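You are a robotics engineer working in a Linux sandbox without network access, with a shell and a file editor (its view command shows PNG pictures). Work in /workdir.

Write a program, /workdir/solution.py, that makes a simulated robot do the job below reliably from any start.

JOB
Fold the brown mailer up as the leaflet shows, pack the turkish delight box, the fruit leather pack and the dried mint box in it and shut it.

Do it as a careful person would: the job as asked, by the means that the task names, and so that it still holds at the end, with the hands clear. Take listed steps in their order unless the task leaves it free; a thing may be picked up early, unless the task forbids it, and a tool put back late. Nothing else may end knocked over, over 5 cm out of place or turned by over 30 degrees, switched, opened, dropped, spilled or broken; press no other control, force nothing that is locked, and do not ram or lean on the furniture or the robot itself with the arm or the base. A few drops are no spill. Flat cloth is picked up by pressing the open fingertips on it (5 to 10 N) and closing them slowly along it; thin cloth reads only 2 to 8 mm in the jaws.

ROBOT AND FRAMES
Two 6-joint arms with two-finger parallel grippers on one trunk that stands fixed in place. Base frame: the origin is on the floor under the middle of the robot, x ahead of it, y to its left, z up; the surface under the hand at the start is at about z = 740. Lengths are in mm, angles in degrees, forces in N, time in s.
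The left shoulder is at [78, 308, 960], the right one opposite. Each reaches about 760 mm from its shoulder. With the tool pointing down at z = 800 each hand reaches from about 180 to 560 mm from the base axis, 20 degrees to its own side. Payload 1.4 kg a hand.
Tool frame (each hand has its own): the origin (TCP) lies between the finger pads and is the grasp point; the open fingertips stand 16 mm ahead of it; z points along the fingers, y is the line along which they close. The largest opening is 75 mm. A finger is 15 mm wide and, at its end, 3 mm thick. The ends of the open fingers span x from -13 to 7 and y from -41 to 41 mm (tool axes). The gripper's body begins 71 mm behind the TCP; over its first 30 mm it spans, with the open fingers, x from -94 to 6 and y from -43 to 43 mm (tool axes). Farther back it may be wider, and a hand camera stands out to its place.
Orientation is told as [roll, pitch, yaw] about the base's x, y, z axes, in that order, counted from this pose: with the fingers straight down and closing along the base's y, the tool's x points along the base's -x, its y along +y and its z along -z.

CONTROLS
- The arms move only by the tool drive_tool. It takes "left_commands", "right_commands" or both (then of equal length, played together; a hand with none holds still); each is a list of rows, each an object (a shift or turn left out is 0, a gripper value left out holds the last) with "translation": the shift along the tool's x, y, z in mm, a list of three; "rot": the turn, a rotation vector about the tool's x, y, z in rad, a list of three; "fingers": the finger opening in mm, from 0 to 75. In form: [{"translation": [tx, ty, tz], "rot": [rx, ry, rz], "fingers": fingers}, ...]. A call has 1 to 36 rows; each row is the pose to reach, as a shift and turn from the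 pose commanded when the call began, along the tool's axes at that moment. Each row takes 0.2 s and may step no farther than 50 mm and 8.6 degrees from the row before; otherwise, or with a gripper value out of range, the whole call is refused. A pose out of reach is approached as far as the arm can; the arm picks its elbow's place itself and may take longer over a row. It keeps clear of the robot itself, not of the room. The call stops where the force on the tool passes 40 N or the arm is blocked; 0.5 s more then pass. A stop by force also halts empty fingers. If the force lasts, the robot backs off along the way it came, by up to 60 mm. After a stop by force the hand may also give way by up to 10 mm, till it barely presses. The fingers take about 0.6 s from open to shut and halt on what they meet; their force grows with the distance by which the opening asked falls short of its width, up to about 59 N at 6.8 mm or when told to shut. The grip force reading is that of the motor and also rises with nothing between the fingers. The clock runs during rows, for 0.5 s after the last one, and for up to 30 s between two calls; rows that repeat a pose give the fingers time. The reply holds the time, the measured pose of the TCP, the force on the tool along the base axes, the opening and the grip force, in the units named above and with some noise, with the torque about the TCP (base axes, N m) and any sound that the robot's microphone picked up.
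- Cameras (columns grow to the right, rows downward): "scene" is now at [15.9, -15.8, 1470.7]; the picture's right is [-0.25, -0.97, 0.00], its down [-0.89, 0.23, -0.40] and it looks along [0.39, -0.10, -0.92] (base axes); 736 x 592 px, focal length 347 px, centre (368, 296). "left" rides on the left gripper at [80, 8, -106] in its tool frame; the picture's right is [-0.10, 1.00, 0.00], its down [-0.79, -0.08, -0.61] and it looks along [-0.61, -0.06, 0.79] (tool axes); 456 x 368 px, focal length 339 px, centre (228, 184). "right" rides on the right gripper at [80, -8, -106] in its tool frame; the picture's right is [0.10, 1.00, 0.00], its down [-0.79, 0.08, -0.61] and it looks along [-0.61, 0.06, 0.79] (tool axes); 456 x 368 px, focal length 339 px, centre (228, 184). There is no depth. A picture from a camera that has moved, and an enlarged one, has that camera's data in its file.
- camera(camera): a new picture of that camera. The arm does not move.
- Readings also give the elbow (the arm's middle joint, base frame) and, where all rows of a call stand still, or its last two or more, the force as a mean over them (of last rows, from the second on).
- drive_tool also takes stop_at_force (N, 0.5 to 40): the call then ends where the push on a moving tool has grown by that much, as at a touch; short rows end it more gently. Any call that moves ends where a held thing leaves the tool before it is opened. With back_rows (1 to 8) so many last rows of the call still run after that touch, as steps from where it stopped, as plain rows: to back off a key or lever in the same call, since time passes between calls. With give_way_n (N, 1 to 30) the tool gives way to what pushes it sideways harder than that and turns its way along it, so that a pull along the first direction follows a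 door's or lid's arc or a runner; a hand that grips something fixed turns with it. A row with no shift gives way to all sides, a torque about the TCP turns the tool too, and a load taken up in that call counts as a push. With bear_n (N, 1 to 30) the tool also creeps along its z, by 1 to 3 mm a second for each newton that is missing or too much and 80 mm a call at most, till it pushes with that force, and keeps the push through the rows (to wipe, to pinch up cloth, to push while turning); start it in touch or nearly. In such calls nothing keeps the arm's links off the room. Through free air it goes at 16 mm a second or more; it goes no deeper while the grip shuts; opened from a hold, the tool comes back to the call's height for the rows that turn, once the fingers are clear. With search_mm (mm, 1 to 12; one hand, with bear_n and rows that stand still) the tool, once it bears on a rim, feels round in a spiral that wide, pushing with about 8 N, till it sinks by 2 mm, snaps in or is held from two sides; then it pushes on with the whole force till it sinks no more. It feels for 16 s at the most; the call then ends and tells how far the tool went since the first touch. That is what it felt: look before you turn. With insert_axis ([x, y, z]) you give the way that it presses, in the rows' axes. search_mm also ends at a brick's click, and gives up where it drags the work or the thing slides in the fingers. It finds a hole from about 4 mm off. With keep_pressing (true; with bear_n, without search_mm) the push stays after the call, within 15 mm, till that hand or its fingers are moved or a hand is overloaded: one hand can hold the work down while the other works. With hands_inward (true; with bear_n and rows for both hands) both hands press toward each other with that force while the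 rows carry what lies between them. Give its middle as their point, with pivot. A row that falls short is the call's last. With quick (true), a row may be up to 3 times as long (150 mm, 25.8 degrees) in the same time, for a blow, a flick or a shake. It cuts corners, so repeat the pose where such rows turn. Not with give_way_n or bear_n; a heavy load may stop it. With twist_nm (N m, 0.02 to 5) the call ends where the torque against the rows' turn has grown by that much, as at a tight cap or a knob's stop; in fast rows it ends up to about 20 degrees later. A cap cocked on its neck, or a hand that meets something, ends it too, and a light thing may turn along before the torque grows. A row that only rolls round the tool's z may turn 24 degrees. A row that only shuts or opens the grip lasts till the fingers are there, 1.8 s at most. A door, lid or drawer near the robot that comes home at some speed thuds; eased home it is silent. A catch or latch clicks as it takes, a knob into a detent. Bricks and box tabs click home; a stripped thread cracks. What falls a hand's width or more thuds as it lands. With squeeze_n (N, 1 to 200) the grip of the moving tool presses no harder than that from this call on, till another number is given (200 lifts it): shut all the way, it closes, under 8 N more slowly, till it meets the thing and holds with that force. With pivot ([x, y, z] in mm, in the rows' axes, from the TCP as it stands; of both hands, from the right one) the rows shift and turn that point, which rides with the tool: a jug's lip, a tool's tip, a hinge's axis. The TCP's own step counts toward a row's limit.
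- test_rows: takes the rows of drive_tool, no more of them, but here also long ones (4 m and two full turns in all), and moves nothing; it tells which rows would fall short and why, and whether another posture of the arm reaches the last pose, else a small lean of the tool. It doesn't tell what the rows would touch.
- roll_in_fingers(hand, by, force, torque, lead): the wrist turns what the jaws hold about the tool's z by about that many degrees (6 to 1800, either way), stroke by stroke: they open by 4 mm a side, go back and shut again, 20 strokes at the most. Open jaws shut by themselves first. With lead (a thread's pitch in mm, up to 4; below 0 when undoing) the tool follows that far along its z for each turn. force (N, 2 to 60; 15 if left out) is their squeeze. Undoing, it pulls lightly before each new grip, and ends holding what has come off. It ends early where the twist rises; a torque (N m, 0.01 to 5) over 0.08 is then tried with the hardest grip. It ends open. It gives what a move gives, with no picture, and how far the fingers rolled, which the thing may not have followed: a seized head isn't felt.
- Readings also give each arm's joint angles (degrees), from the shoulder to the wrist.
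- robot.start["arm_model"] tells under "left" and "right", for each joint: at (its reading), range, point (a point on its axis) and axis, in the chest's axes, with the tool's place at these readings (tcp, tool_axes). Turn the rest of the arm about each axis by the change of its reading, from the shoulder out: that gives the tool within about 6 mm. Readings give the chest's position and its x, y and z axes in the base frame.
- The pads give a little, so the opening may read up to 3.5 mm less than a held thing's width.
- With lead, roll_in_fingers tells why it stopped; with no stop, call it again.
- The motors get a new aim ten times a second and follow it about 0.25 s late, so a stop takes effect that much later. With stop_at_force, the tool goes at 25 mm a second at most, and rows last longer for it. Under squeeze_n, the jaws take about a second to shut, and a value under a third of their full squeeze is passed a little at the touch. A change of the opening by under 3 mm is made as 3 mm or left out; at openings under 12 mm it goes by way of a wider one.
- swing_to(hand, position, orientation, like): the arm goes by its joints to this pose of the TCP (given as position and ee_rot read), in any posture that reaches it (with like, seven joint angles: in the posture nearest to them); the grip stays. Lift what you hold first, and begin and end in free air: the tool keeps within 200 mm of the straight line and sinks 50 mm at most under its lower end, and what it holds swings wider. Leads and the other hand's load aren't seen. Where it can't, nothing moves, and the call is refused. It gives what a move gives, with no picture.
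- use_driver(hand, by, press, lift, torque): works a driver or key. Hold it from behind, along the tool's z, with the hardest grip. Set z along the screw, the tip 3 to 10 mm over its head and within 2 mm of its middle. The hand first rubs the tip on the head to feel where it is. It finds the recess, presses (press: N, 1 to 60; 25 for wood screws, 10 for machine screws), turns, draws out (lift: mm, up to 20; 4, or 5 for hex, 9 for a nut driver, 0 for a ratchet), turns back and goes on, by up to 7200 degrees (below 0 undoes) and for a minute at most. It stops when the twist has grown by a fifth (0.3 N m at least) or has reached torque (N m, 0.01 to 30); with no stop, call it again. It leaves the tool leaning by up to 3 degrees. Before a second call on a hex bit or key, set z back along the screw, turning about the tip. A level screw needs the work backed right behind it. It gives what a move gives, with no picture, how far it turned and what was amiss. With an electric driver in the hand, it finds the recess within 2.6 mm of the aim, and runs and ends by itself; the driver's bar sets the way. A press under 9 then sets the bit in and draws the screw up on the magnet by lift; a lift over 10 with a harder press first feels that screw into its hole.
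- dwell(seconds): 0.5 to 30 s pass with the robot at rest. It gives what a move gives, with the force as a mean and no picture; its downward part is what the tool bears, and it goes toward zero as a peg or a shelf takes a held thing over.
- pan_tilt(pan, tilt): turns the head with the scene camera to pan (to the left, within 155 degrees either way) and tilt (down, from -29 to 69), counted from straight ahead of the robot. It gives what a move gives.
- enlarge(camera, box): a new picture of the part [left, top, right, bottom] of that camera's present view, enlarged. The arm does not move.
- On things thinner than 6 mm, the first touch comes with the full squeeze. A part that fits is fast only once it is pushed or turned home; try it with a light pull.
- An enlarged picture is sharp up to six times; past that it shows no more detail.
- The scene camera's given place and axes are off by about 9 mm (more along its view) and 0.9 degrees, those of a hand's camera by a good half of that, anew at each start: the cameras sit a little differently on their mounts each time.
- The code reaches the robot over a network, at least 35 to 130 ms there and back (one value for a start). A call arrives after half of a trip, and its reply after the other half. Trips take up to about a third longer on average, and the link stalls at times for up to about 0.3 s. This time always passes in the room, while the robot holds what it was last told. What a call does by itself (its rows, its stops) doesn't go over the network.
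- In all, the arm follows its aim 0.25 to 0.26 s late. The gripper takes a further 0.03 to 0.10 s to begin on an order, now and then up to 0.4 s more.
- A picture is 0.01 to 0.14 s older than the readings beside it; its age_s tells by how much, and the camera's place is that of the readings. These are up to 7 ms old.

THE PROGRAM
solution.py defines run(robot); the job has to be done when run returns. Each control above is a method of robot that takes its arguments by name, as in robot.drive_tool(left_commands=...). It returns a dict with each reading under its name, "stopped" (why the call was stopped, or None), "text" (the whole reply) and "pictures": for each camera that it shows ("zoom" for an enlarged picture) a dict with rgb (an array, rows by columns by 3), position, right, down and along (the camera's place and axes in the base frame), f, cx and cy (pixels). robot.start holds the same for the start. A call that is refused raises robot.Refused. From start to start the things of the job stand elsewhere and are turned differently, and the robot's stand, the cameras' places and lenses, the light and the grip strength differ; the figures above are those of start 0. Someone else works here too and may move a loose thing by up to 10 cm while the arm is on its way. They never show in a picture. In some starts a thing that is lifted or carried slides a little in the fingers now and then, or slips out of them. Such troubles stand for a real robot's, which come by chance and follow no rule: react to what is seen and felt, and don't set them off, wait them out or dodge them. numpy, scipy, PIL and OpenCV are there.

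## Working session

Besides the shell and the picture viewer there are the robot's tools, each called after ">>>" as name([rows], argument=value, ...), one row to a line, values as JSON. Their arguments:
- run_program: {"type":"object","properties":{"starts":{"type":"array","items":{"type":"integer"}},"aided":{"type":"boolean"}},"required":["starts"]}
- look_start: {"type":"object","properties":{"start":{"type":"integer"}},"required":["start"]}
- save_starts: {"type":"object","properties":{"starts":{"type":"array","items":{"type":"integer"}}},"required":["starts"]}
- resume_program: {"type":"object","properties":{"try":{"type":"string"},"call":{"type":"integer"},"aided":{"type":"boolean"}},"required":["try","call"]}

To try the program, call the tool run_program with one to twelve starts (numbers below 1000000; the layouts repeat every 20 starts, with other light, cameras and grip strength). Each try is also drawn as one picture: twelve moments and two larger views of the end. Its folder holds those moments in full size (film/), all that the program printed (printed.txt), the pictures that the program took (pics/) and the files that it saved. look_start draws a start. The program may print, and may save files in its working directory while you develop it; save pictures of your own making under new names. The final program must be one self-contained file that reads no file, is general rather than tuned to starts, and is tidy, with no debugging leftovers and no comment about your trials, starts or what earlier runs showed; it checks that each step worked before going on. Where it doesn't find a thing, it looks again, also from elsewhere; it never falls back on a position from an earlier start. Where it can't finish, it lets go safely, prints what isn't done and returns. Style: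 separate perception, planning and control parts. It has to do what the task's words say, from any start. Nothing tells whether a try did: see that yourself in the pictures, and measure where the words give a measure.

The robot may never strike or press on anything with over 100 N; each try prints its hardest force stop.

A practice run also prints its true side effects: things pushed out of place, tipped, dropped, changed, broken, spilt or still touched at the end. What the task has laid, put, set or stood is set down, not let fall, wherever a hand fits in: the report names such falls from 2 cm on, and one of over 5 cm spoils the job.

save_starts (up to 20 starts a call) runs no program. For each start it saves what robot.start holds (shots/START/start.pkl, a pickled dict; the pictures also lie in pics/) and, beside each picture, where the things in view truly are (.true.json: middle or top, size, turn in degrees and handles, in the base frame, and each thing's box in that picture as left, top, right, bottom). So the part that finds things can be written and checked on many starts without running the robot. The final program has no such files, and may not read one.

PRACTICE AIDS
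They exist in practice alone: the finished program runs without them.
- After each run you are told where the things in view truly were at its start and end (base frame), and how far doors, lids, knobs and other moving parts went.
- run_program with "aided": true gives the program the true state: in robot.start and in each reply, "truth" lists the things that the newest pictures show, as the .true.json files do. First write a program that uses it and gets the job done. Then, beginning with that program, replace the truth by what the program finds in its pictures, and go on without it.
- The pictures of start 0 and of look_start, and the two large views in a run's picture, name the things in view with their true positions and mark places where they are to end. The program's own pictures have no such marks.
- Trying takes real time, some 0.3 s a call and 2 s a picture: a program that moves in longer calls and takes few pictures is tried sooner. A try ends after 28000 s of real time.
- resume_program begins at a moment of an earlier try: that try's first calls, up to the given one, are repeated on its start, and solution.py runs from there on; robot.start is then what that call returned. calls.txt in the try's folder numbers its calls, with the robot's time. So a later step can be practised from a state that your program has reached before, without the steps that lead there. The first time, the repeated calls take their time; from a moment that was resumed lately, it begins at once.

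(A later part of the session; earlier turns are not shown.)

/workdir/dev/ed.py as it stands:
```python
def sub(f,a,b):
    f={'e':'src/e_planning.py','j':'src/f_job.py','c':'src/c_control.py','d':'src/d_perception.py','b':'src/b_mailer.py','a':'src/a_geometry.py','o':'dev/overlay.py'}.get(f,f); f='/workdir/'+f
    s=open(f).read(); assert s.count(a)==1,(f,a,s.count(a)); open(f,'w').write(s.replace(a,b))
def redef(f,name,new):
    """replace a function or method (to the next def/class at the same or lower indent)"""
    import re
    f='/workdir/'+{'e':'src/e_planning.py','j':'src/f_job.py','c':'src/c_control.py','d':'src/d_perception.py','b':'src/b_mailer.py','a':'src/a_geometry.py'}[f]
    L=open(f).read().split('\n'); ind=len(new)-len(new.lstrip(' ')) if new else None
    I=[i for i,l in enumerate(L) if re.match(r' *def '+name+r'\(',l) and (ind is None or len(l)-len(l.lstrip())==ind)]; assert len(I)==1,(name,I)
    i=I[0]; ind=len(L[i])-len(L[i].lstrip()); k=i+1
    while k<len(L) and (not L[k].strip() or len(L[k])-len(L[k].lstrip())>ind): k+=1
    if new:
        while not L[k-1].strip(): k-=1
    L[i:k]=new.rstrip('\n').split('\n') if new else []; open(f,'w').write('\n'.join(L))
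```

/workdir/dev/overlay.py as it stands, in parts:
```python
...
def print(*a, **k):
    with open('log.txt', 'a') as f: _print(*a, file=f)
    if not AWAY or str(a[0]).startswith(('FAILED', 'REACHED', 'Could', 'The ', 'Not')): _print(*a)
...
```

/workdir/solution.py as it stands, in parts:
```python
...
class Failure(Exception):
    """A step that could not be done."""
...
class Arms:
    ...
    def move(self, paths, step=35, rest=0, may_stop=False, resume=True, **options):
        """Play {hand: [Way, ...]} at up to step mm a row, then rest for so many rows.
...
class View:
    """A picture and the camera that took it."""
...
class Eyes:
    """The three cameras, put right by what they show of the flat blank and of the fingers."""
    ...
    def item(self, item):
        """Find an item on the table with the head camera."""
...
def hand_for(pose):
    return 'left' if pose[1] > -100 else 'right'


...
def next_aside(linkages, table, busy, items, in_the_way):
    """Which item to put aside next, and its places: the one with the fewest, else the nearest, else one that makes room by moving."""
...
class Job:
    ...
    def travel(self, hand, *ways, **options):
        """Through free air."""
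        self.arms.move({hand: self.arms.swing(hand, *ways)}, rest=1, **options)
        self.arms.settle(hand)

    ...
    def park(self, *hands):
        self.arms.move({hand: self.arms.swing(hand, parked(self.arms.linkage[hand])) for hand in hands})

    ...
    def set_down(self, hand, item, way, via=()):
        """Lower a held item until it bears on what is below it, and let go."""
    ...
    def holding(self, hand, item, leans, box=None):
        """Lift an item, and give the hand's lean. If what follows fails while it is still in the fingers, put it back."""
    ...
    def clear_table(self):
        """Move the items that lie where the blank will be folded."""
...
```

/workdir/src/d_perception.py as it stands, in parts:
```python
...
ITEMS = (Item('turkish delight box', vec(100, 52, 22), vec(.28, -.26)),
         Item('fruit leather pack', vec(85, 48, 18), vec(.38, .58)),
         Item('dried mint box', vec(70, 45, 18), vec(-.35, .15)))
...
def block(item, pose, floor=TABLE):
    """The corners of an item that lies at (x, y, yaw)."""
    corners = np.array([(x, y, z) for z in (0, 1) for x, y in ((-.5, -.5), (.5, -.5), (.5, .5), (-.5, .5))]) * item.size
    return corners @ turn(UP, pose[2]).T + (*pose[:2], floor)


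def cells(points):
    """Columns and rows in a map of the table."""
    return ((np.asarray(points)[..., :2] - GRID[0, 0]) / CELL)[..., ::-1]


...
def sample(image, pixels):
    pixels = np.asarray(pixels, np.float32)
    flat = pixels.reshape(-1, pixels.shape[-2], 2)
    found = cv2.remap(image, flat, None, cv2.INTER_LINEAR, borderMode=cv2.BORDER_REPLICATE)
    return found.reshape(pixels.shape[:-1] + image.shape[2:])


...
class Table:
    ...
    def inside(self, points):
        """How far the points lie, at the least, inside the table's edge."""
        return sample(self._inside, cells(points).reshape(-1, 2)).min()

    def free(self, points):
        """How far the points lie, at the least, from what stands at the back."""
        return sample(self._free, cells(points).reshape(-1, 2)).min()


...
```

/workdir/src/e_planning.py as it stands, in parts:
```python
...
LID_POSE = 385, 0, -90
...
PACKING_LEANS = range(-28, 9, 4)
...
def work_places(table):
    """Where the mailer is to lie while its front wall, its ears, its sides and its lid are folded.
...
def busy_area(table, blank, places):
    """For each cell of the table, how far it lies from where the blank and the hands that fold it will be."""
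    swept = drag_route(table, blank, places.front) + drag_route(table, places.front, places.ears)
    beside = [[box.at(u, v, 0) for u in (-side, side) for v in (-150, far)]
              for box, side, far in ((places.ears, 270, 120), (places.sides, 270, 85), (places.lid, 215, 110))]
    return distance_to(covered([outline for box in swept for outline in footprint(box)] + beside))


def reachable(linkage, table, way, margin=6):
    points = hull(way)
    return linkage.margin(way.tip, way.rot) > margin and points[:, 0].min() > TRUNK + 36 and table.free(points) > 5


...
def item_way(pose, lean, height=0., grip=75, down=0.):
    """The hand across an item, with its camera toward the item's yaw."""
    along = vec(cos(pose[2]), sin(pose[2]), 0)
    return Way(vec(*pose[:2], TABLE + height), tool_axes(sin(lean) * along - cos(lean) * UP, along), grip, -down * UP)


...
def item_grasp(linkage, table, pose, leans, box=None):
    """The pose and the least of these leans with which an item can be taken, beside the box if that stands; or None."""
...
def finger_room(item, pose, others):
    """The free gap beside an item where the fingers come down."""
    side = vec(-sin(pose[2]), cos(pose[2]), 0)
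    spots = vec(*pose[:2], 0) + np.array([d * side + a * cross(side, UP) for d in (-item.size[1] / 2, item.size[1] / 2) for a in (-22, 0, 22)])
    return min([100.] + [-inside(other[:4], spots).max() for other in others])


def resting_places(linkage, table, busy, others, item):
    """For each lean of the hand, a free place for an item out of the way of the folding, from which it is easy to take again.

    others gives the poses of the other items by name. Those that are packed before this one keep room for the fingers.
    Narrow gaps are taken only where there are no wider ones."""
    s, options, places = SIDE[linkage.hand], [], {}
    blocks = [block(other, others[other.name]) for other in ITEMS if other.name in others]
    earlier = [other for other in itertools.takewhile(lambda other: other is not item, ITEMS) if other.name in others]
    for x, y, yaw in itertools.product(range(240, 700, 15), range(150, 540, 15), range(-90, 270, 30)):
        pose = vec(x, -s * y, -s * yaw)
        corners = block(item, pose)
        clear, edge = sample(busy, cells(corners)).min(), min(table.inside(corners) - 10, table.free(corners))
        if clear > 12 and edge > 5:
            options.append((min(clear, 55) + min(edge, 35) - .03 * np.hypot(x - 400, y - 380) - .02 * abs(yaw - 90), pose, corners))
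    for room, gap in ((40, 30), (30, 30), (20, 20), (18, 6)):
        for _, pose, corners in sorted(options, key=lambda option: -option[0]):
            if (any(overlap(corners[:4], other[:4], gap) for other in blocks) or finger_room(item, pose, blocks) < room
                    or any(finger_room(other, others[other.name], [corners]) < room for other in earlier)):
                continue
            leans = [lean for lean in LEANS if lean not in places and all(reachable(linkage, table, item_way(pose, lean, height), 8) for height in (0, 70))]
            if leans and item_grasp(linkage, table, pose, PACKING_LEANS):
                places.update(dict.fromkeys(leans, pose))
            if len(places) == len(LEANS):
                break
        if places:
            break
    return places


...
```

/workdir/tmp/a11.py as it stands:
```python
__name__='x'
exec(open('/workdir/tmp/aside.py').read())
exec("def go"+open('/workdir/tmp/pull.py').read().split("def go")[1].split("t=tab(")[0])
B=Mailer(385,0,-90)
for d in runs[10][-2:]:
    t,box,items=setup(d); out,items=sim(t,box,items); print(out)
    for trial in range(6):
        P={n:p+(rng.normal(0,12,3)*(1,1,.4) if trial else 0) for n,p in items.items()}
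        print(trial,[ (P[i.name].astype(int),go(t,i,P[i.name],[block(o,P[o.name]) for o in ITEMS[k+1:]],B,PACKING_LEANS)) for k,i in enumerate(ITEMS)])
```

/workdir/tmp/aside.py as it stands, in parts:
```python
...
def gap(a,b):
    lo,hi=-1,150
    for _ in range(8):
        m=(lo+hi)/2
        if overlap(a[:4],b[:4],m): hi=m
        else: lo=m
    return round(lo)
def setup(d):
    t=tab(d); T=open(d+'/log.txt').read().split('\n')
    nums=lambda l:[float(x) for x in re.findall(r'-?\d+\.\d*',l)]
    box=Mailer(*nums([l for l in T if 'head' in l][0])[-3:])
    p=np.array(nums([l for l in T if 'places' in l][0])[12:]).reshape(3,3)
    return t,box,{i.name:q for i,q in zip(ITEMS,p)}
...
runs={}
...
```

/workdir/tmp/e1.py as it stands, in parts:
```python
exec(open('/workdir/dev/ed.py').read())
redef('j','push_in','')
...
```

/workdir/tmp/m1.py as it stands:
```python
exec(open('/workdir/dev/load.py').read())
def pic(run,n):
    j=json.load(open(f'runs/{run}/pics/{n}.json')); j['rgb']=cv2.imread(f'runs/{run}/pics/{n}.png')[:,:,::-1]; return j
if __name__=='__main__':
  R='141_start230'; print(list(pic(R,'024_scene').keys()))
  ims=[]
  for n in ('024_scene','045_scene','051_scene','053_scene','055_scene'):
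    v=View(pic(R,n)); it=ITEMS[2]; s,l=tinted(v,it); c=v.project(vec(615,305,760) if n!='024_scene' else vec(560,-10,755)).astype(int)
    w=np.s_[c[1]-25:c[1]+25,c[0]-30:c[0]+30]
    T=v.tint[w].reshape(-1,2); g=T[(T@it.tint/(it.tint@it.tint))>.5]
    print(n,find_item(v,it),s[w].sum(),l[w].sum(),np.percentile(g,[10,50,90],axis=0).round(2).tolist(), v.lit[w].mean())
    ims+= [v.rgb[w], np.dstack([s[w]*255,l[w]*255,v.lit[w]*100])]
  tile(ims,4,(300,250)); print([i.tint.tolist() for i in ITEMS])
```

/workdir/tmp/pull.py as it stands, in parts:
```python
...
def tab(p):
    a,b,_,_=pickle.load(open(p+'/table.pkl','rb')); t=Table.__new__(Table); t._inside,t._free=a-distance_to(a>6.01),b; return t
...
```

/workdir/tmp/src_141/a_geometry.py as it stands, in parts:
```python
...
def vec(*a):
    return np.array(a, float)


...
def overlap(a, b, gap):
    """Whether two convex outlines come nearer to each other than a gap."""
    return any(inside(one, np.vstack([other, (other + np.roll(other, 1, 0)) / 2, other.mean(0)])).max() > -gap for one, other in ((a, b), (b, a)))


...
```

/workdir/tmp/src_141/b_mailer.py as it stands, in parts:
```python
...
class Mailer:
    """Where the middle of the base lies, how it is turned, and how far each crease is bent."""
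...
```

```bash
cd /workdir; cat > tmp/a13.py <<'E'
__name__='x'
exec(open('/workdir/tmp/aside.py').read())
B=Mailer(385,0,-90); lk=L['left']
for d in runs[10][-2:]:
    t,box,items=setup(d); P=work_places(t); busy=busy_area(t,box,P); it=ITEMS[0]; rows=[]; F=block(ITEMS[1],items[ITEMS[1].name])
    for x,y,yaw in itertools.product(range(480,730,15),range(90,540,15),range(-90,270,15)):
        pose=vec(x,y,yaw); c=block(it,pose)
        if sample(busy,cells(c)).min()>12 and min(t.inside(c)-10,t.free(c))>5 and not overlap(c[:4],F[:4],15):
            ls=[l for l in (-28,-20,-12) if all(reachable(lk,t,item_way(pose,l,h),8) for h in (0,70))]
            if ls and item_grasp(lk,t,pose,PACKING_LEANS,B): rows.append((gap(c,F),x,y,yaw,round(t.inside(c)),round(finger_room(it,pose,[F])),ls))
    for r in sorted(rows,reverse=True)[:12]: print(r)
    print()
E
python tmp/a13.py; grep -A12 "^13 " runs/129_start130/log.txt | cut -c1-150; tail -3 runs/129_start130/printed.txt; cat mk.sh
```

```text
(44, 615, 90, 135, 181, 60, [-28])
(43, 615, 90, 150, 176, 63, [-28])
(39, 645, 360, 210, 28, 57, [-28])
(37, 600, 105, 150, 155, 51, [-28])
(33, 600, 105, 135, 160, 49, [-28])
(32, 630, 360, 225, 29, 56, [-28])
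(31, 630, 120, 150, 167, 58, [-28])
(31, 615, 105, 150, 166, 48, [-28])
(31, 615, 105, 135, 171, 55, [-28])
(29, 630, 135, 150, 158, 56, [-28])
(29, 615, 120, 135, 160, 52, [-28])
(28, 600, 120, 120, 145, 47, [-28])

(49, 615, 90, 150, 178, 66, [-28])
(49, 615, 90, 135, 181, 64, [-28])
(41, 600, 105, 150, 157, 55, [-28])
(36, 615, 105, 150, 169, 52, [-28])
(34, 615, 105, 135, 171, 55, [-28])
(34, 600, 105, 135, 160, 53, [-28])
(33, 645, 360, 210, 28, 53, [-28])
(31, 630, 120, 150, 169, 58, [-28])
(30, 600, 120, 150, 148, 40, [-28])
(28, 615, 120, 135, 160, 52, [-28])
(27, 630, 360, 225, 29, 51, [-28])
(27, 630, 135, 150, 158, 55, [-28])

13 pack the turkish delight box t=1091
  [429] unhold:1485<pack:1640 [379.4  -0.4 -91.6] t0 F=89? lid=-1? tuck=1? lwt=81 liw=98 rwt=79 riw=100 err [ 0.  -0.3  0.1] lid+0 tuck+0 F+0
  [432] pack:1641 [379.4  -0.4 -91.6] t0 lid=-1? tuck=1? lwt=81 liw=98 rwt=79 riw=100 err [ 0.  -0.3  0.2] lid+0 tuck+0
  [450] pack:1648 [379.4  -0.4 -91.6] t0 lid=-1 tuck=1 lwt=81 liw=98 rwt=79 err [ 0.  -0.3  0.1] lid+1 tuck+1
14 pack the fruit leather pack t=1177
  [459] pack:1641 [378.4  -0.4 -91.6] t0 lid=-1 tuck=1 lwt=81 liw=98 rwt=79 err [ 0.4 -0.5  0.2] lid+1 tuck+1
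  [469] pack:1648 [378.4  -0.4 -91.6] t0 lid=-1 tuck=1 lwt=81 liw=98 rwt=79 err [ 0.4 -0.5  0.1] lid+1 tuck+1
15 pack the dried mint box t=1219
  [478] pack:1641 [378.4  -0.4 -91.6] t0 lid=-1 tuck=1 lwt=81 liw=98 rwt=79 err [ 0.3 -0.5  0.1] lid+1 tuck+1
  [494] pack:1648 [378.4  -0.4 -91.6] t0 lid=-1 tuck=1 lwt=81 liw=98 rwt=79 err [ 0.4 -0.5  0.1] lid+1 tuck+1
16 fold the left wing t=1281
  [506] pinch:1438<hold:1464 [378.4  -0.4 -91.6] t0 lid=-1 tuck=2? lwt=81 rwt=79 riw=100 err [ 0.2 -0.4  0.2] lid+1 tuck+0
  [510] hold:1466<fold_wing:1926 [379.4  -0.4 -91.6] t0 lid=-1 tuck=2? liw=98 rwt=79 riw=100 err [ 0.5 -0.4  0.5] lid+1 tuck+0
REACHED 19 t=1592
#!/bin/bash
# mk.sh                                   : the final program
# mk.sh first last trust retry [try[:first[:last]] ...] : with the development overlay; resumes from those tries' states
cd /workdir; cat src/*.py > solution.py
if [ -n "$1" ]; then
 cat dev/overlay.py >> solution.py; echo "FIRST, LAST, TRUST, RETRY, AWAY = $1, $2, '$3', $4, ${AWAY:-0}" >> solution.py
 echo "STATES = {}" >> solution.py
 for a in "${@:5}"; do IFS=: read t f l <<< "$a"; f=${f:-$1}; l=${l:-$2}
  s=$(ls runs/$t/state${f}_*.txt | head -1); n=${s##*_}; n=${n%.txt}
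  tm=$(python3 -c "
import re,sys
for x in open('runs/$t/calls.txt'):
    m=re.findall(r'[\d.]+',x)
    if m and m[0]=='$n': print([y for y in m[1:] if '.' in y][0].rstrip('.')); break")
  echo "STATES[$tm] = $f, $l, b'$(cat $s)'" >> solution.py; echo "resume runs/$t call $n (t=$tm)"; done
 [ -f dev/patch.py ] && cat dev/patch.py >> solution.py
fi
python3 -m py_compile solution.py
```

```bash
cd /workdir; python - <<'E'
exec(open('dev/ed.py').read())
sub('e','range(240, 700, 15), range(150, 540, 15), range(-90, 270, 30)','range(240, 700, 15), range(90, 540, 15), range(-90, 270, 30)')
sub('e','''    for room, gap in ((40, 30), (30, 30), (20, 20), (18, 6)):''','''    for room, gap, box in ((40, 30, Mailer(*LID_POSE)), (30, 26, Mailer(*LID_POSE)), (20, 20, None), (18, 6, None)):''')
sub('e','''if leans and item_grasp(linkage, table, pose, PACKING_LEANS):''','''if leans and item_grasp(linkage, table, pose, PACKING_LEANS, box):''')
sub('e','''    Narrow gaps are taken only where there are no wider ones."""''','''    Narrow gaps, and places that the standing box will bar, are taken only where there are no better ones."""''')
E
python tmp/aside.py | cut -c1-220; python tmp/a11.py
```

```text
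140_start200 dried n14 l0 [405 405  90] gap 149 edge 150 clr 62 | fruit n14 l0 [315 420  90] gap 43 edge 128 clr 70 | turki n14 l0 [495 375  90] gap 41 edge 169 clr 57 5s
133_start141 dried n14 l0 [405 375  90] gap 149 edge 148 clr 72 | fruit n14 l-12 [315 375  90] gap 43 edge 57 clr 64 | turki PULL n14 l0 [495 375  90] gap 41 edge 209 clr 57 5s
140_start202 dried n14 l0 [405 375  90] gap 149 edge 200 clr 72 | fruit n14 l0 [315 375  90] gap 43 edge 109 clr 64 | turki PULL n14 l0 [495 375  90] gap 41 edge 287 clr 57 4s
140_start203 fruit n14 l0 [495 390  90] gap 77 edge 324 clr 55 | turki n14 l0 [405 495 120] gap 32 edge 220 clr 63 | dried n14 l0 [300 480 120] gap 50 edge 122 clr 62 4s
140_start204 turki n14 l0 [465 420 120] gap 136 edge 280 clr 55 | dried n14 l0 [360 495 120] gap 32 edge 189 clr 78 | fruit n14 l-12 [555 450 120] gap 43 edge 375 clr 113 3s
133_start145 turki n14 l0 [405 375  90] gap 73 edge 149 clr 57 | dried n14 l0 [315 375  90] gap 41 edge 62 clr 72 | fruit n14 l0 [495 375  90] gap 40 edge 241 clr 64 4s
133_start146 dried n14 l0 [405 375  90] gap 149 edge 140 clr 72 | turki n14 l-12 [315 375  90] gap 41 edge 47 clr 57 | fruit n14 l-24 [495 375  90] gap 43 edge 164 clr 64 3s
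140_start207 turki n14 l0 [450 405  90] gap 31 edge 234 clr 87 | fruit n14 l-12 [330 435 120] gap 31 edge 102 clr 118 2s
133_start148 dried n14 l0 [405 375  90] gap 149 edge 152 clr 72 | fruit PULL n14 l0 [315 375  90] gap 43 edge 61 clr 64 | turki n14 l-12 [495 375  90] gap 41 edge 169 clr 57 4s
133_start149 fruit n14 l0 [405 420  90] gap 149 edge 219 clr 70 | turki n14 l0 [315 420  90] gap 40 edge 127 clr 62 | dried n14 l0 [495 375  90] gap 43 edge 306 clr 68 3s
129_start130 turki PULL n2 l-24 [600 105 150] gap 37 edge 155 clr 28 | dried PULL n2 l-24 [630 345 210] gap 34 edge 35 clr 147 5s
140_start210 turki PULL n2 l-24 [600 120 150] gap 30 edge 148 clr 39 | dried PULL n1 l-28 [645 345 210] gap 32 edge 46 clr 159 6s
140_start211 fruit n14 l0 [405 375  90] gap 145 edge 147 clr 64 | dried n14 l0 [315 375  90] gap 43 edge 58 clr 72 | turki n14 l-12 [495 375  90] gap 40 edge 235 clr 57 4s
140_start212 turki n14 l0 [450 480  90] gap 149 edge 110 clr 56 | fruit n14 l0 [540 390  90] gap 40 edge 210 clr 56 | dried n14 l0 [330 480 120] gap 55 edge 116 clr 62 4s
133_start153 dried n14 l0 [405 375  90] gap 149 edge 184 clr 72 | turki n14 l0 [315 375  90] gap 41 edge 91 clr 57 | fruit n14 l-28 [495 375  90] gap 43 edge 273 clr 64 3s
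140_start214 dried n14 l16 [495 405  90] gap 48 edge 319 clr 60 | turki n14 l0 [390 495 120] gap 35 edge 200 clr 63 | fruit n14 l0 [285 480 120] gap 48 edge 99 clr 55 4s
133_start155 dried n14 l0 [405 405  90] gap 149 edge 138 clr 62 | fruit n14 l-16 [495 375  90] gap 43 edge 160 clr 64 | turki n14 l-16 [300 420 120] gap 34 edge 62 clr 56 5s
140_start216 fruit n14 l0 [405 420  90] gap 85 edge 164 clr 70 | dried n14 l0 [315 405  90] gap 43 edge 150 clr 62 | turki n14 l0 [495 375  90] gap 40 edge 204 clr 57 5s
140_start217 dried n14 l0 [405 375  90] gap 148 edge 100 clr 72 | fruit n14 l-24 [495 375  90] gap 43 edge 189 clr 64 2s
133_start158 dried n14 l0 [405 375  90] gap 49 edge 184 clr 72 | turki n14 l0 [315 375  90] gap 41 edge 91 clr 57 | fruit n14 l0 [495 375  90] gap 43 edge 216 clr 64 4s
140_start219 dried n14 l16 [420 435  90] gap 33 edge 268 clr 92 | fruit n14 l0 [330 420  90] gap 43 edge 173 clr 70 | turki n14 l0 [510 375  90] gap 41 edge 349 clr 67 4s
['turki PULL n2 l-24 [600 105 150] gap 37 edge 155 clr 28', 'dried PULL n2 l-24 [630 345 210] gap 34 edge 35 clr 147']
0 [(array([600, 105, 150]), (0, [])), (array([556, 240,  79]), (0, [])), (array([630, 345, 210]), (0, []))]
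1 [(array([604, 114, 151]), (0, [])), (array([541, 251,  81]), (0, [])), (array([623, 351, 211]), (0, []))]
2 [(array([603, 105, 152]), (0, [])), (array([548, 238,  76]), (0, [])), (array([637, 345, 208]), (0, []))]
3 [(array([590, 101, 150]), (1, [(array([10., 39.]), 133, '0.3s')])), (array([553, 256,  83]), (0, [])), (array([597, 322, 209]), (0, []))]
4 [(array([594, 107, 151]), (1, [(array([28., 28.]), 151, '0.4s')])), (array([582, 227,  77]), (1, [(array([-39., -10.]), 54, '0.4s')])), (array([654, 352, 213]), (1, [(array([-28., -28.]), 49, '0.3s')]))]
5 [(array([593,  85, 150]), (1, [(array([35., 61.]), 151, '0.4s')])), (array([558, 225,  75]), (0, [])), (array([629, 333, 209]), (0, []))]
['turki PULL n2 l-24 [600 120 150] gap 30 edge 148 clr 39', 'dried PULL n1 l-28 [645 345 210] gap 32 edge 46 clr 159']
0 [(array([600, 120, 150]), (0, [])), (array([561, 246,  77]), (0, [])), (array([645, 345, 210]), (0, []))]
1 [(array([601, 120, 147]), (0, [])), (array([568, 256,  78]), (0, [])), (array([635, 353, 207]), (0, []))]
2 [(array([610, 107, 154]), (0, [])), (array([561, 231,  75]), (0, [])), (array([645, 348, 205]), (0, []))]
3 [(array([586, 122, 147]), (0, [])), (array([564, 255,  69]), (0, [])), (array([648, 359, 208]), (0, []))]
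4 [(array([590, 129, 151]), (0, [])), (array([572, 242,  69]), (0, [])), (array([643, 339, 213]), (0, []))]
5 [(array([602, 100, 144]), (0, [])), (array([571, 254,  73]), (0, [])), (array([644, 350, 212]), (0, []))]
```

```bash
cd /workdir; sed -n '/def hold(/,/def scoop_in_air/p;/def fold_front_ear/,/def fold_wing/p' src/f_job.py | grep -n "places\|def \|tow(\|hold(" ; sed -n '/^5 fold/,/^13 pack/p' runs/140_start210/log.txt | cut -c1-110
```

```text
1:    def hold(self, hand, place):
5:            self.unhold()
14:    def drag(self, grasp, place):
22:    def unhold(self):
29:    def pin(self, hand, place, lean, down, tipped=False):
38:    def unpin(self):
45:    def tow(self, place):
54:    def scoop_in_air(self, grasp, bend, height):
55:    def fold_front_ear(self, hand):
57:        self.hold(OTHER[hand], self.places.ears)
67:    def fold_back_ear(self, hand):
69:        self.hold(OTHER[hand], self.places.ears)
79:    def crease_side(self, hand):
82:        self.hold(OTHER[hand], self.places.sides if self.box.angle('back wall') > 70 else self.places.ears)
89:        def lead(*stages):
105:    def raise_back_wall(self, hand, again):
108:        self.unhold()
118:            self.tow(self.places.sides)
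127:        self.tow(self.places.sides)
132:    def press_home(self, hand, squeezed, clicks):
147:    def roll_side(self, hand, clicks):
161:    def lock_side(self, hand):
176:                self.hold(other, self.places.sides)
200:    def fold_wing(self, hand):
5 fold the left front ear t=535
  [238] pinch:1504<hold:1530 [360.6 -68.8 -89. ] t0 err [ 0.7 -0.4 -0.1] 
  [240] hold:1532<fold_front_ear:1885 [364.6 -68.7 -88. ] t0 err [ 0.3 -0.2 -0.7] 
  [248] fold_front_ear:1892 [364.6 -68.7 -88. ] t0 lfe=81 err [-0.1 -0.5 -0.9] lfe+0
6 fold the left back ear t=579
  [262] fold_back_ear:1904 [357.7 -71.8 -89. ] t0 lbe=68? err [ 0.9  0.  -0.4] lbe+0
7 fold the right front ear t=610
  [268] unhold:1551<hold:1529 [358.7 -71.8 -89. ] t0 F=85? err [ 0.8  0.1 -0.1] F+0
  [270] pinch:1504<hold:1530 [358.7 -71.8 -89. ] t0 err [ 0.8  0.1 -0.1] 
  [272] hold:1532<fold_front_ear:1885 [359.7 -71.8 -89. ] t0 err [ 0.3 -0.2 -0.5] 
  [280] fold_front_ear:1892 [358.7 -71.8 -89. ] t0 rfe=81 err [ 0.8 -0.1 -0.5] rfe+2
8 fold the right back ear t=672
  [294] fold_back_ear:1904 [353.7 -73.9 -89. ] t0 rbe=72? err [ 1.1 -0.3 -0.9] rbe+0
9 crease the right side t=702
  [297] hold:1536<crease_side:1910 [372.6 -68.6 -90. ] t0 err [ 0.5 -0.  -0.1] 
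  [310] crease_side:1929 [368.6 -67.6 -89. ] t0 row=47 riw=34 err [ 0.7  0.2 -0.6] row+0 riw-3
10 raise the back wall and lock the right side t=743
  [316] unhold:1551<raise_back_wall:1936 [368.6 -67.6 -89. ] t0 F=86? err [ 0.7 -0.1 -0.7] F+0
  [318] pin:1558<raise_back_wall:1937 [368.6 -67.6 -89. ] t0 err [ 0.7 -0.1 -0.7] 
  [326] tow:1576<raise_back_wall:1946 [373.9 -26.5 -85. ] t0 lbe=82 err [ 0.9  0.  -0.3] 
  [328] tow:1576<raise_back_wall:1946 [376.5   0.5 -88. ] t0 lbe=82 err [ 1.2 -0.4 -0.8] 
  [342] lock_side:2008 [378.5  -0.5 -89. ] t0 lid=0 tuck=2? row=43? err [ 1.6 -0.4 -0.6] lid+1 tuck+0 row+0
   STOP 350 press_home:1967<roll_side:1984 stopped in row 1 (right hand): the held thing left the tool; the co
    361 heard: click, click
  [370] lock_side:2022 [388.6  -5.3 -86. ] t0 lid=-2? tuck=2? lbe=68 row=90 rwt=79 riw=100 err [ 1.5  0.1 -0.7
11 crease the left side t=901
  [375] pinch:1504<hold:1530 [388.6  -5.3 -86. ] t0 lid=0 tuck=3? rwt=79 riw=100 err [ 1.4  0.1 -0.7] lid+0 tu
  [379] hold:1532<crease_side:1910 [389.5  -4.3 -86. ] t0 lid=0 tuck=3? rwt=79 riw=100 err [ 1.4 -0.5 -0.2] li
  [383] hold:1536<crease_side:1910 [373.6  -5.5 -90. ] t0 lid=0 tuck=3? rwt=79 riw=100 err [ 1.4  0.1 -0.2] li
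  [398] crease_side:1929 [374.5   0.5 -90. ] t0 lid=-1 tuck=0? low=36? liw=29 rwt=79 riw=100 err [ 1.5 -1.1  0
12 lock the left side t=959
  [402] lock_side:2008 [374.5   0.5 -90. ] t0 lid=-1 tuck=1? low=37? rwt=79 riw=100 err [ 1.6 -0.9  0.1] lid+1
   STOP 407 press_home:1964<roll_side:1984 stopped in row 4 (left hand): the held thing left the tool; the com
   STOP 412 press_home:1969<roll_side:1984 stopped in row 3 (left hand): the held thing left the tool; the com
    417 heard: click, click
  [425] lock_side:2022 [376.5  -1.5 -91. ] t0 lid=-1 tuck=-2? low=96? liw=100 rwt=79 riw=100 err [ 1.6 -0.7  0
13 pack the turkish delight box t=1003
```

```bash
cd /workdir; ./mk.sh; diff tmp/solution_141.py solution.py; python - <<'E'
__name__='x'
exec(open('/workdir/tmp/aside.py').read())
exec(open('/workdir/tmp/m1.py').read().split('\n',1)[1].split("if __name__")[0])
names=iter(('045_scene','051_scene','053_scene','055_scene','057_scene'))
e=Eyes.__new__(Eyes); e.turn_head=lambda *a: View(pic('141_start230',next(names)))
print(e.item(ITEMS[2],tab('runs/140_start210')))
names=iter(('045_scene','051_scene','053_scene','055_scene','057_scene'))
try: e.item(ITEMS[2])
except Failure as f: print(f)
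E
cp solution.py tmp/solution_142.py; rm -rf tmp/src_142; cp -r src tmp/src_142; df -h /workdir | tail -1
```

```text
566,567c566,567
< def find_item(view, item, floor=TABLE):
<     """The (x, y, yaw) of an item, from the patch of its colour; None if it is not in view."""
---
> def find_item(view, item, floor=TABLE, least=.3):
>     """The (x, y, yaw) of an item, from the patch of its colour; None if no patch fills its silhouette well enough."""
584c584
<     best, found = .3, None
---
>     best, found = least, None
947,948c947,949
<     def item(self, item):
<         """Find an item on the table with the head camera."""
---
>     def item(self, item, table=None):
>         """Find an item with the head camera. On a known table a poor fit will do at last, as of an item that lies tilted."""
>         views = []
950c951,952
<             pose = find_item(self.turn_head(pan, tilt), item)
---
>             views.append(self.turn_head(pan, tilt))
>             pose = find_item(views[-1], item)
952a955,957
>         else:
>             fits = [find_item(view, item, least=0) for view in views if table]
>             pose = next((fit for fit in fits if fit is not None and min(table.inside(fit), table.free(fit)) > 0), None)
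1258c1263,1264
<     others gives the poses of the other items by name. Those that are packed before this one keep room for the fingers."""
---
>     others gives the poses of the other items by name. Those that are packed before this one keep room for the fingers.
>     Narrow gaps, and places that the standing box will bar, are taken only where there are no better ones."""
1262c1268
<     for x, y, yaw in itertools.product(range(240, 700, 15), range(150, 540, 15), range(-90, 270, 30)):
---
>     for x, y, yaw in itertools.product(range(240, 700, 15), range(90, 540, 15), range(-90, 270, 30)):
1268,1273c1274,1285
<     for spare, (_, pose, corners) in itertools.product((40, 18), sorted(options, key=lambda option: -option[0])):
<         leans = [lean for lean in LEANS if lean not in places and all(reachable(linkage, table, item_way(pose, lean, height), 8) for height in (0, 70))]
<         if (leans and not any(overlap(corners[:4], other[:4], spare / 3) for other in blocks) and finger_room(item, pose, blocks) > spare
<                 and all(finger_room(other, others[other.name], [corners]) > spare for other in earlier)
<                 and item_grasp(linkage, table, pose, PACKING_LEANS)):
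<             places.update(dict.fromkeys(leans, pose))
---
>     for room, gap, box in ((40, 30, Mailer(*LID_POSE)), (30, 26, Mailer(*LID_POSE)), (20, 20, None), (18, 6, None)):
>         for _, pose, corners in sorted(options, key=lambda option: -option[0]):
>             if (any(overlap(corners[:4], other[:4], gap) for other in blocks) or finger_room(item, pose, blocks) < room
>                     or any(finger_room(other, others[other.name], [corners]) < room for other in earlier)):
>                 continue
>             leans = [lean for lean in LEANS if lean not in places and all(reachable(linkage, table, item_way(pose, lean, height), 8) for height in (0, 70))]
>             if leans and item_grasp(linkage, table, pose, PACKING_LEANS, box):
>                 places.update(dict.fromkeys(leans, pose))
>             if len(places) == len(LEANS):
>                 break
>         if places:
>             break
1624c1636
<                 self.items[item.name] = self.eyes.item(item)
---
>                 self.items[item.name] = self.eyes.item(item, self.table)
1698c1710
<         """Move the items that lie where the blank will be folded."""
---
>         """Move the items that lie where the blank will be folded. One that has come to lie on another is moved again."""
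1699a1712,1716
> 
>         def is_in_the_way(item):
>             corners = block(item, self.items[item.name])
>             return (sample(busy, cells(corners)).min() < (1 if item.name in moved else 16)
>                     or item.name in moved[-1:] and any(overlap(corners[:4], other[:4], 0) for other in self.others(item)))
1701,1702c1718,1719
<             self.items = {item.name: self.eyes.item(item) for item in ITEMS}
<             in_the_way = [item for item in ITEMS if sample(busy, cells(block(item, self.items[item.name]))).min() < (0 if item.name in moved else 15) + 1]
---
>             self.items = {item.name: self.eyes.item(item, self.table) for item in ITEMS}
>             in_the_way = list(filter(is_in_the_way, ITEMS))
[608.3 297.8  34. ]
the dried mint box is not in view
/dev/vda        252G   11G   71G  13% /
```

```bash
cd /workdir; python - <<'E'
exec(open('dev/ed.py').read())
redef('j','clear_table','''    def clear_table(self):
        """Move the items that lie where the blank will be folded."""
        busy, moved = busy_area(self.table, self.box, self.places), []
        for _ in range(2 * len(ITEMS) + 1):
            self.items = {item.name: self.eyes.item(item, self.table) for item in ITEMS}
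            in_the_way = [item for item in ITEMS if sample(busy, cells(block(item, self.items[item.name]))).min() < (1 if item.name in moved else 16)]
            if not in_the_way:
                return
            item, places = next_aside(self.arms.linkage, self.table, busy, self.items, in_the_way)
            hand = hand_for(self.items[item.name])
            with self.holding(hand, item, places) as lean:
                self.travel(hand, item_way(places[lean], lean, 55, 0))
                self.set_down(hand, item, item_way(places[lean], lean, 4, 0))
            self.arms.move({hand: [item_way(places[lean], lean, 90, None)]})
            self.park(hand)
            moved.append(item.name)
        raise Failure('some things are still in the way')
''')
E
./mk.sh; diff tmp/solution_141.py solution.py | tail -14; cp solution.py tmp/solution_142.py; rm -rf tmp/src_142; cp -r src tmp/src_142
```

```text
>             if len(places) == len(LEANS):
>                 break
>         if places:
>             break
1624c1636
<                 self.items[item.name] = self.eyes.item(item)
---
>                 self.items[item.name] = self.eyes.item(item, self.table)
1701,1702c1713,1714
<             self.items = {item.name: self.eyes.item(item) for item in ITEMS}
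<             in_the_way = [item for item in ITEMS if sample(busy, cells(block(item, self.items[item.name]))).min() < (0 if item.name in moved else 15) + 1]
---
>             self.items = {item.name: self.eyes.item(item, self.table) for item in ITEMS}
>             in_the_way = [item for item in ITEMS if sample(busy, cells(block(item, self.items[item.name]))).min() < (1 if item.name in moved else 16)]
```

>>> run_program(starts=[250,270,290,240,242,244,247,251,252,254,256,259])

```text
start 250: the program ran to its end; ended at 1590 s after 586 calls; force stops 0; side effects: none; picture: runs/142_start250/film.png
truly, at the start (base frame, mm): brown mailer middle [295.0, -115.0, 741.0], turned -144.0 degrees; turkish delight box middle [684.0, 36.0, 751.0], turned -93.0 degrees; brown mailer inside top [297.0, -118.0, 743.0], turned -144.0 degrees; fruit leather pack middle [555.0, 239.0, 749.0], turned -101.0 degrees; dried mint box middle [571.0, -32.0, 749.0], turned 142.0 degrees; brown mailer back wall middle [348.0, -186.0, 741.0], turned to -0.0 degrees (shut 90.0, open 0.0); brown mailer left front ear middle [335.0, 24.0, 741.0], turned to -0.0 degrees (shut 90.0, open 0.0); brown mailer right back ear middle [254.0, -253.0, 741.0], turned to 0.0 degrees (shut 90.0, open 0.0); brown mailer right outer wall middle [194.0, -189.0, 741.0], turned to -0.0 degrees (shut 90.0, open 0.0); brown mailer front wall middle [242.0, -43.0, 741.0], turned to 0.0 degrees (shut 90.0, open 0.0); brown mailer left back ear middle [439.0, -117.0, 741.0], turned to 0.0 degrees (shut 90.0, open 0.0); brown mailer left outer wall middle [396.0, -40.0, 741.0], turned to -0.0 degrees (shut 90.0, open 0.0); brown mailer lid middle [400.0, -256.0, 741.0], turned to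 -0.0 degrees (shut 90.0, open 0.0); brown mailer left inner wall middle [453.0, 3.0, 741.0], turned to 0.0 degrees (shut 90.0, open 0.0); brown mailer right lid wing middle [315.0, -320.0, 741.0], turned to 0.0 degrees (shut 90.0, open 0.0); brown mailer left wall top middle [425.0, -18.0, 741.0], turned to 0.0 degrees (shut 90.0, open 0.0)
truly, at the end (base frame, mm): dried mint box middle [378.0, 3.0, 792.0], turned 87.0 degrees; mailer leaflet middle [552.0, -472.0, 873.0], turned -143.0 degrees; brown mailer left wall top middle [374.0, 100.0, 807.0], turned to 87.7 degrees (shut 90.0, open 0.0); brown mailer right wall top middle [365.0, -80.0, 807.0], turned to 88.5 degrees (shut 90.0, open 0.0); brown mailer left outer wall middle [374.0, 104.0, 774.0], turned to 89.6 degrees (shut 90.0, open 0.0); brown mailer right outer wall middle [365.0, -83.0, 774.0], turned to 89.6 degrees (shut 90.0, open 0.0); brown mailer left inner wall middle [374.0, 96.0, 775.0], turned to 91.6 degrees (shut 90.0, open 0.0); brown mailer right inner wall middle [365.0, -76.0, 775.0], turned to 90.9 degrees (shut 90.0, open 0.0); brown mailer left lid wing middle [375.0, 88.0, 780.0], turned to 99.3 degrees (shut 90.0, open 0.0); brown mailer right lid wing middle [367.0, -68.0, 780.0], turned to 99.4 degrees (shut 90.0, open 0.0)
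truly, parts that move: brown mailer back wall turns from 90 (shut) to 0 (open) degrees: -0 at the start, -11.3 to 91.2 on the way, 90.9 at the end; brown mailer left front ear turns from 90 (shut) to 0 (open) degrees: -0 at the start, -14.6 to 138 on the way, 89.5 at the end; brown mailer right back ear turns from 90 (shut) to 0 (open) degrees: 0 at the start, 0 to 124.4 on the way, 89.5 at the end; brown mailer right outer wall turns from 90 (shut) to 0 (open) degrees: -0 at the start, -0.8 to 90.5 on the way, 89.6 at the end; brown mailer front wall turns from 90 (shut) to 0 (open) degrees: 0 at the start, 0 to 143.4 on the way, 89.3 at the end; brown mailer left back ear turns from 90 (shut) to 0 (open) degrees: 0 at the start, 0 to 119.3 on the way, 89.5 at the end; brown mailer left outer wall turns from 90 (shut) to 0 (open) degrees: -0 at the start, -3.2 to 90.5 on the way, 89.6 at the end; brown mailer lid turns from 90 (shut) to 0 (open) degrees: -0 at the start, -25.2 to 91.5 on the way, 91.5 at the end
Could not put the things aside: the turkish delight box has slipped out of the fingers.
The mailer is folded, packed and shut.

start 270: the program ran to its end; ended at 1631 s after 620 calls; force stops 0; side effects: none; picture: runs/142_start270/film.png
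truly, at the start (base frame, mm): brown mailer middle [295.0, -115.0, 741.0], turned -144.0 degrees; turkish delight box middle [684.0, 36.0, 751.0], turned -93.0 degrees; brown mailer inside top [297.0, -118.0, 743.0], turned -144.0 degrees; fruit leather pack middle [555.0, 239.0, 749.0], turned -101.0 degrees; dried mint box middle [571.0, -32.0, 749.0], turned 142.0 degrees; brown mailer back wall middle [348.0, -186.0, 741.0], turned to -0.0 degrees (shut 90.0, open 0.0); brown mailer left front ear middle [335.0, 24.0, 741.0], turned to -0.0 degrees (shut 90.0, open 0.0); brown mailer front wall middle [242.0, -43.0, 741.0], turned to 0.0 degrees (shut 90.0, open 0.0); brown mailer right back ear middle [254.0, -253.0, 741.0], turned to 0.0 degrees (shut 90.0, open 0.0); brown mailer right outer wall middle [194.0, -189.0, 741.0], turned to -0.0 degrees (shut 90.0, open 0.0); brown mailer left back ear middle [439.0, -117.0, 741.0], turned to 0.0 degrees (shut 90.0, open 0.0); brown mailer left outer wall middle [396.0, -40.0, 741.0], turned to -0.0 degrees (shut 90.0, open 0.0); brown mailer lid middle [400.0, -256.0, 741.0], turned to -0.0 degrees (shut 90.0, open 0.0); brown mailer left wall top middle [425.0, -18.0, 741.0], turned to 0.0 degrees (shut 90.0, open 0.0); brown mailer right lid wing middle [315.0, -320.0, 741.0], turned to 0.0 degrees (shut 90.0, open 0.0); brown mailer left lid wing middle [485.0, -194.0, 741.0], turned to 0.0 degrees (shut 90.0, open 0.0)
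truly, at the end (base frame, mm): brown mailer middle [403.0, -5.0, 741.0], turned -92.0 degrees; dried mint box middle [416.0, -4.0, 792.0], turned 88.0 degrees; mailer leaflet middle [552.0, -472.0, 873.0], turned -143.0 degrees; brown mailer right wall top middle [400.0, -96.0, 807.0], turned to 79.1 degrees (shut 90.0, open 0.0); brown mailer left wall top middle [405.0, 85.0, 807.0], turned to 80.0 degrees (shut 90.0, open 0.0); brown mailer right outer wall middle [400.0, -99.0, 774.0], turned to 89.7 degrees (shut 90.0, open 0.0); brown mailer right inner wall middle [400.0, -92.0, 776.0], turned to 100.2 degrees (shut 90.0, open 0.0); brown mailer right lid wing middle [401.0, -84.0, 780.0], turned to 99.3 degrees (shut 90.0, open 0.0); brown mailer left outer wall middle [405.0, 88.0, 774.0], turned to 89.7 degrees (shut 90.0, open 0.0)
truly, parts that move: brown mailer back wall turns from 90 (shut) to 0 (open) degrees: -0 at the start, -7.9 to 91.2 on the way, 91.1 at the end; brown mailer left front ear turns from 90 (shut) to 0 (open) degrees: -0 at the start, -18.7 to 137.9 on the way, 89.5 at the end; brown mailer front wall turns from 90 (shut) to 0 (open) degrees: 0 at the start, 0 to 144.8 on the way, 89.3 at the end; brown mailer right back ear turns from 90 (shut) to 0 (open) degrees: 0 at the start, 0 to 123.3 on the way, 89.5 at the end; brown mailer right outer wall turns from 90 (shut) to 0 (open) degrees: -0 at the start, -2.6 to 90.4 on the way, 89.7 at the end; brown mailer left back ear turns from 90 (shut) to 0 (open) degrees: 0 at the start, 0 to 115.4 on the way, 89.5 at the end; brown mailer left outer wall turns from 90 (shut) to 0 (open) degrees: -0 at the start, -5.2 to 90.5 on the way, 89.7 at the end; brown mailer lid turns from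 90 (shut) to 0 (open) degrees: -0 at the start, -28.3 to 91.3 on the way, 91.3 at the end
The mailer is folded, packed and shut.

start 290: the program ran to its end; ended at 1434 s after 519 calls; force stops 0; side effects: none; picture: runs/142_start290/film.png
truly, at the start (base frame, mm): brown mailer middle [295.0, -115.0, 741.0], turned -144.0 degrees; turkish delight box middle [684.0, 36.0, 751.0], turned -93.0 degrees; brown mailer inside top [297.0, -118.0, 743.0], turned -144.0 degrees; fruit leather pack middle [555.0, 239.0, 749.0], turned -101.0 degrees; dried mint box middle [571.0, -32.0, 749.0], turned 142.0 degrees; brown mailer left front ear middle [335.0, 24.0, 741.0], turned to -0.0 degrees (shut 90.0, open 0.0); brown mailer front wall middle [242.0, -43.0, 741.0], turned to 0.0 degrees (shut 90.0, open 0.0); brown mailer left wall top middle [425.0, -18.0, 741.0], turned to 0.0 degrees (shut 90.0, open 0.0); brown mailer back wall middle [348.0, -186.0, 741.0], turned to -0.0 degrees (shut 90.0, open 0.0); brown mailer left outer wall middle [396.0, -40.0, 741.0], turned to -0.0 degrees (shut 90.0, open 0.0); brown mailer left inner wall middle [453.0, 3.0, 741.0], turned to 0.0 degrees (shut 90.0, open 0.0); brown mailer right outer wall middle [194.0, -189.0, 741.0], turned to -0.0 degrees (shut 90.0, open 0.0); brown mailer right back ear middle [254.0, -253.0, 741.0], turned to 0.0 degrees (shut 90.0, open 0.0); brown mailer left back ear middle [439.0, -117.0, 741.0], turned to 0.0 degrees (shut 90.0, open 0.0); brown mailer lid middle [400.0, -256.0, 741.0], turned to -0.0 degrees (shut 90.0, open 0.0); brown mailer right lid wing middle [315.0, -320.0, 741.0], turned to 0.0 degrees (shut 90.0, open 0.0)
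truly, at the end (base frame, mm): dried mint box middle [377.0, -19.0, 792.0], turned 85.0 degrees; mailer leaflet middle [552.0, -472.0, 873.0], turned -143.0 degrees; brown mailer right wall top middle [364.0, -106.0, 807.0], turned to 78.1 degrees (shut 90.0, open 0.0); brown mailer right outer wall middle [364.0, -109.0, 774.0], turned to 89.7 degrees (shut 90.0, open 0.0); brown mailer right inner wall middle [364.0, -102.0, 776.0], turned to 101.1 degrees (shut 90.0, open 0.0); brown mailer right lid wing middle [366.0, -94.0, 780.0], turned to 99.6 degrees (shut 90.0, open 0.0); brown mailer left wall top middle [376.0, 74.0, 807.0], turned to 81.7 degrees (shut 90.0, open 0.0)
truly, parts that move: brown mailer left front ear turns from 90 (shut) to 0 (open) degrees: -0 at the start, -15 to 138.4 on the way, 89.5 at the end; brown mailer front wall turns from 90 (shut) to 0 (open) degrees: 0 at the start, 0 to 143.6 on the way, 89.3 at the end; brown mailer left wall top turns from 90 (shut) to 0 (open) degrees: 0 at the start, -0.2 to 83.2 on the way, 81.7 at the end; brown mailer back wall turns from 90 (shut) to 0 (open) degrees: -0 at the start, -12.3 to 91.2 on the way, 90.9 at the end; brown mailer left outer wall turns from 90 (shut) to 0 (open) degrees: -0 at the start, -2.1 to 90.5 on the way, 89.6 at the end; brown mailer left inner wall turns from 90 (shut) to 0 (open) degrees: 0 at the start, 0 to 122.7 on the way, 97.6 at the end; brown mailer right outer wall turns from 90 (shut) to 0 (open) degrees: -0 at the start, -0.3 to 90.4 on the way, 89.7 at the end; brown mailer right back ear turns from 90 (shut) to 0 (open) degrees: 0 at the start, 0 to 123.4 on the way, 89.5 at the end
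The mailer is folded, packed and shut.

start 240: the program ran to its end; ended at 1504 s after 565 calls; force stops 0; side effects: none; picture: runs/142_start240/film.png
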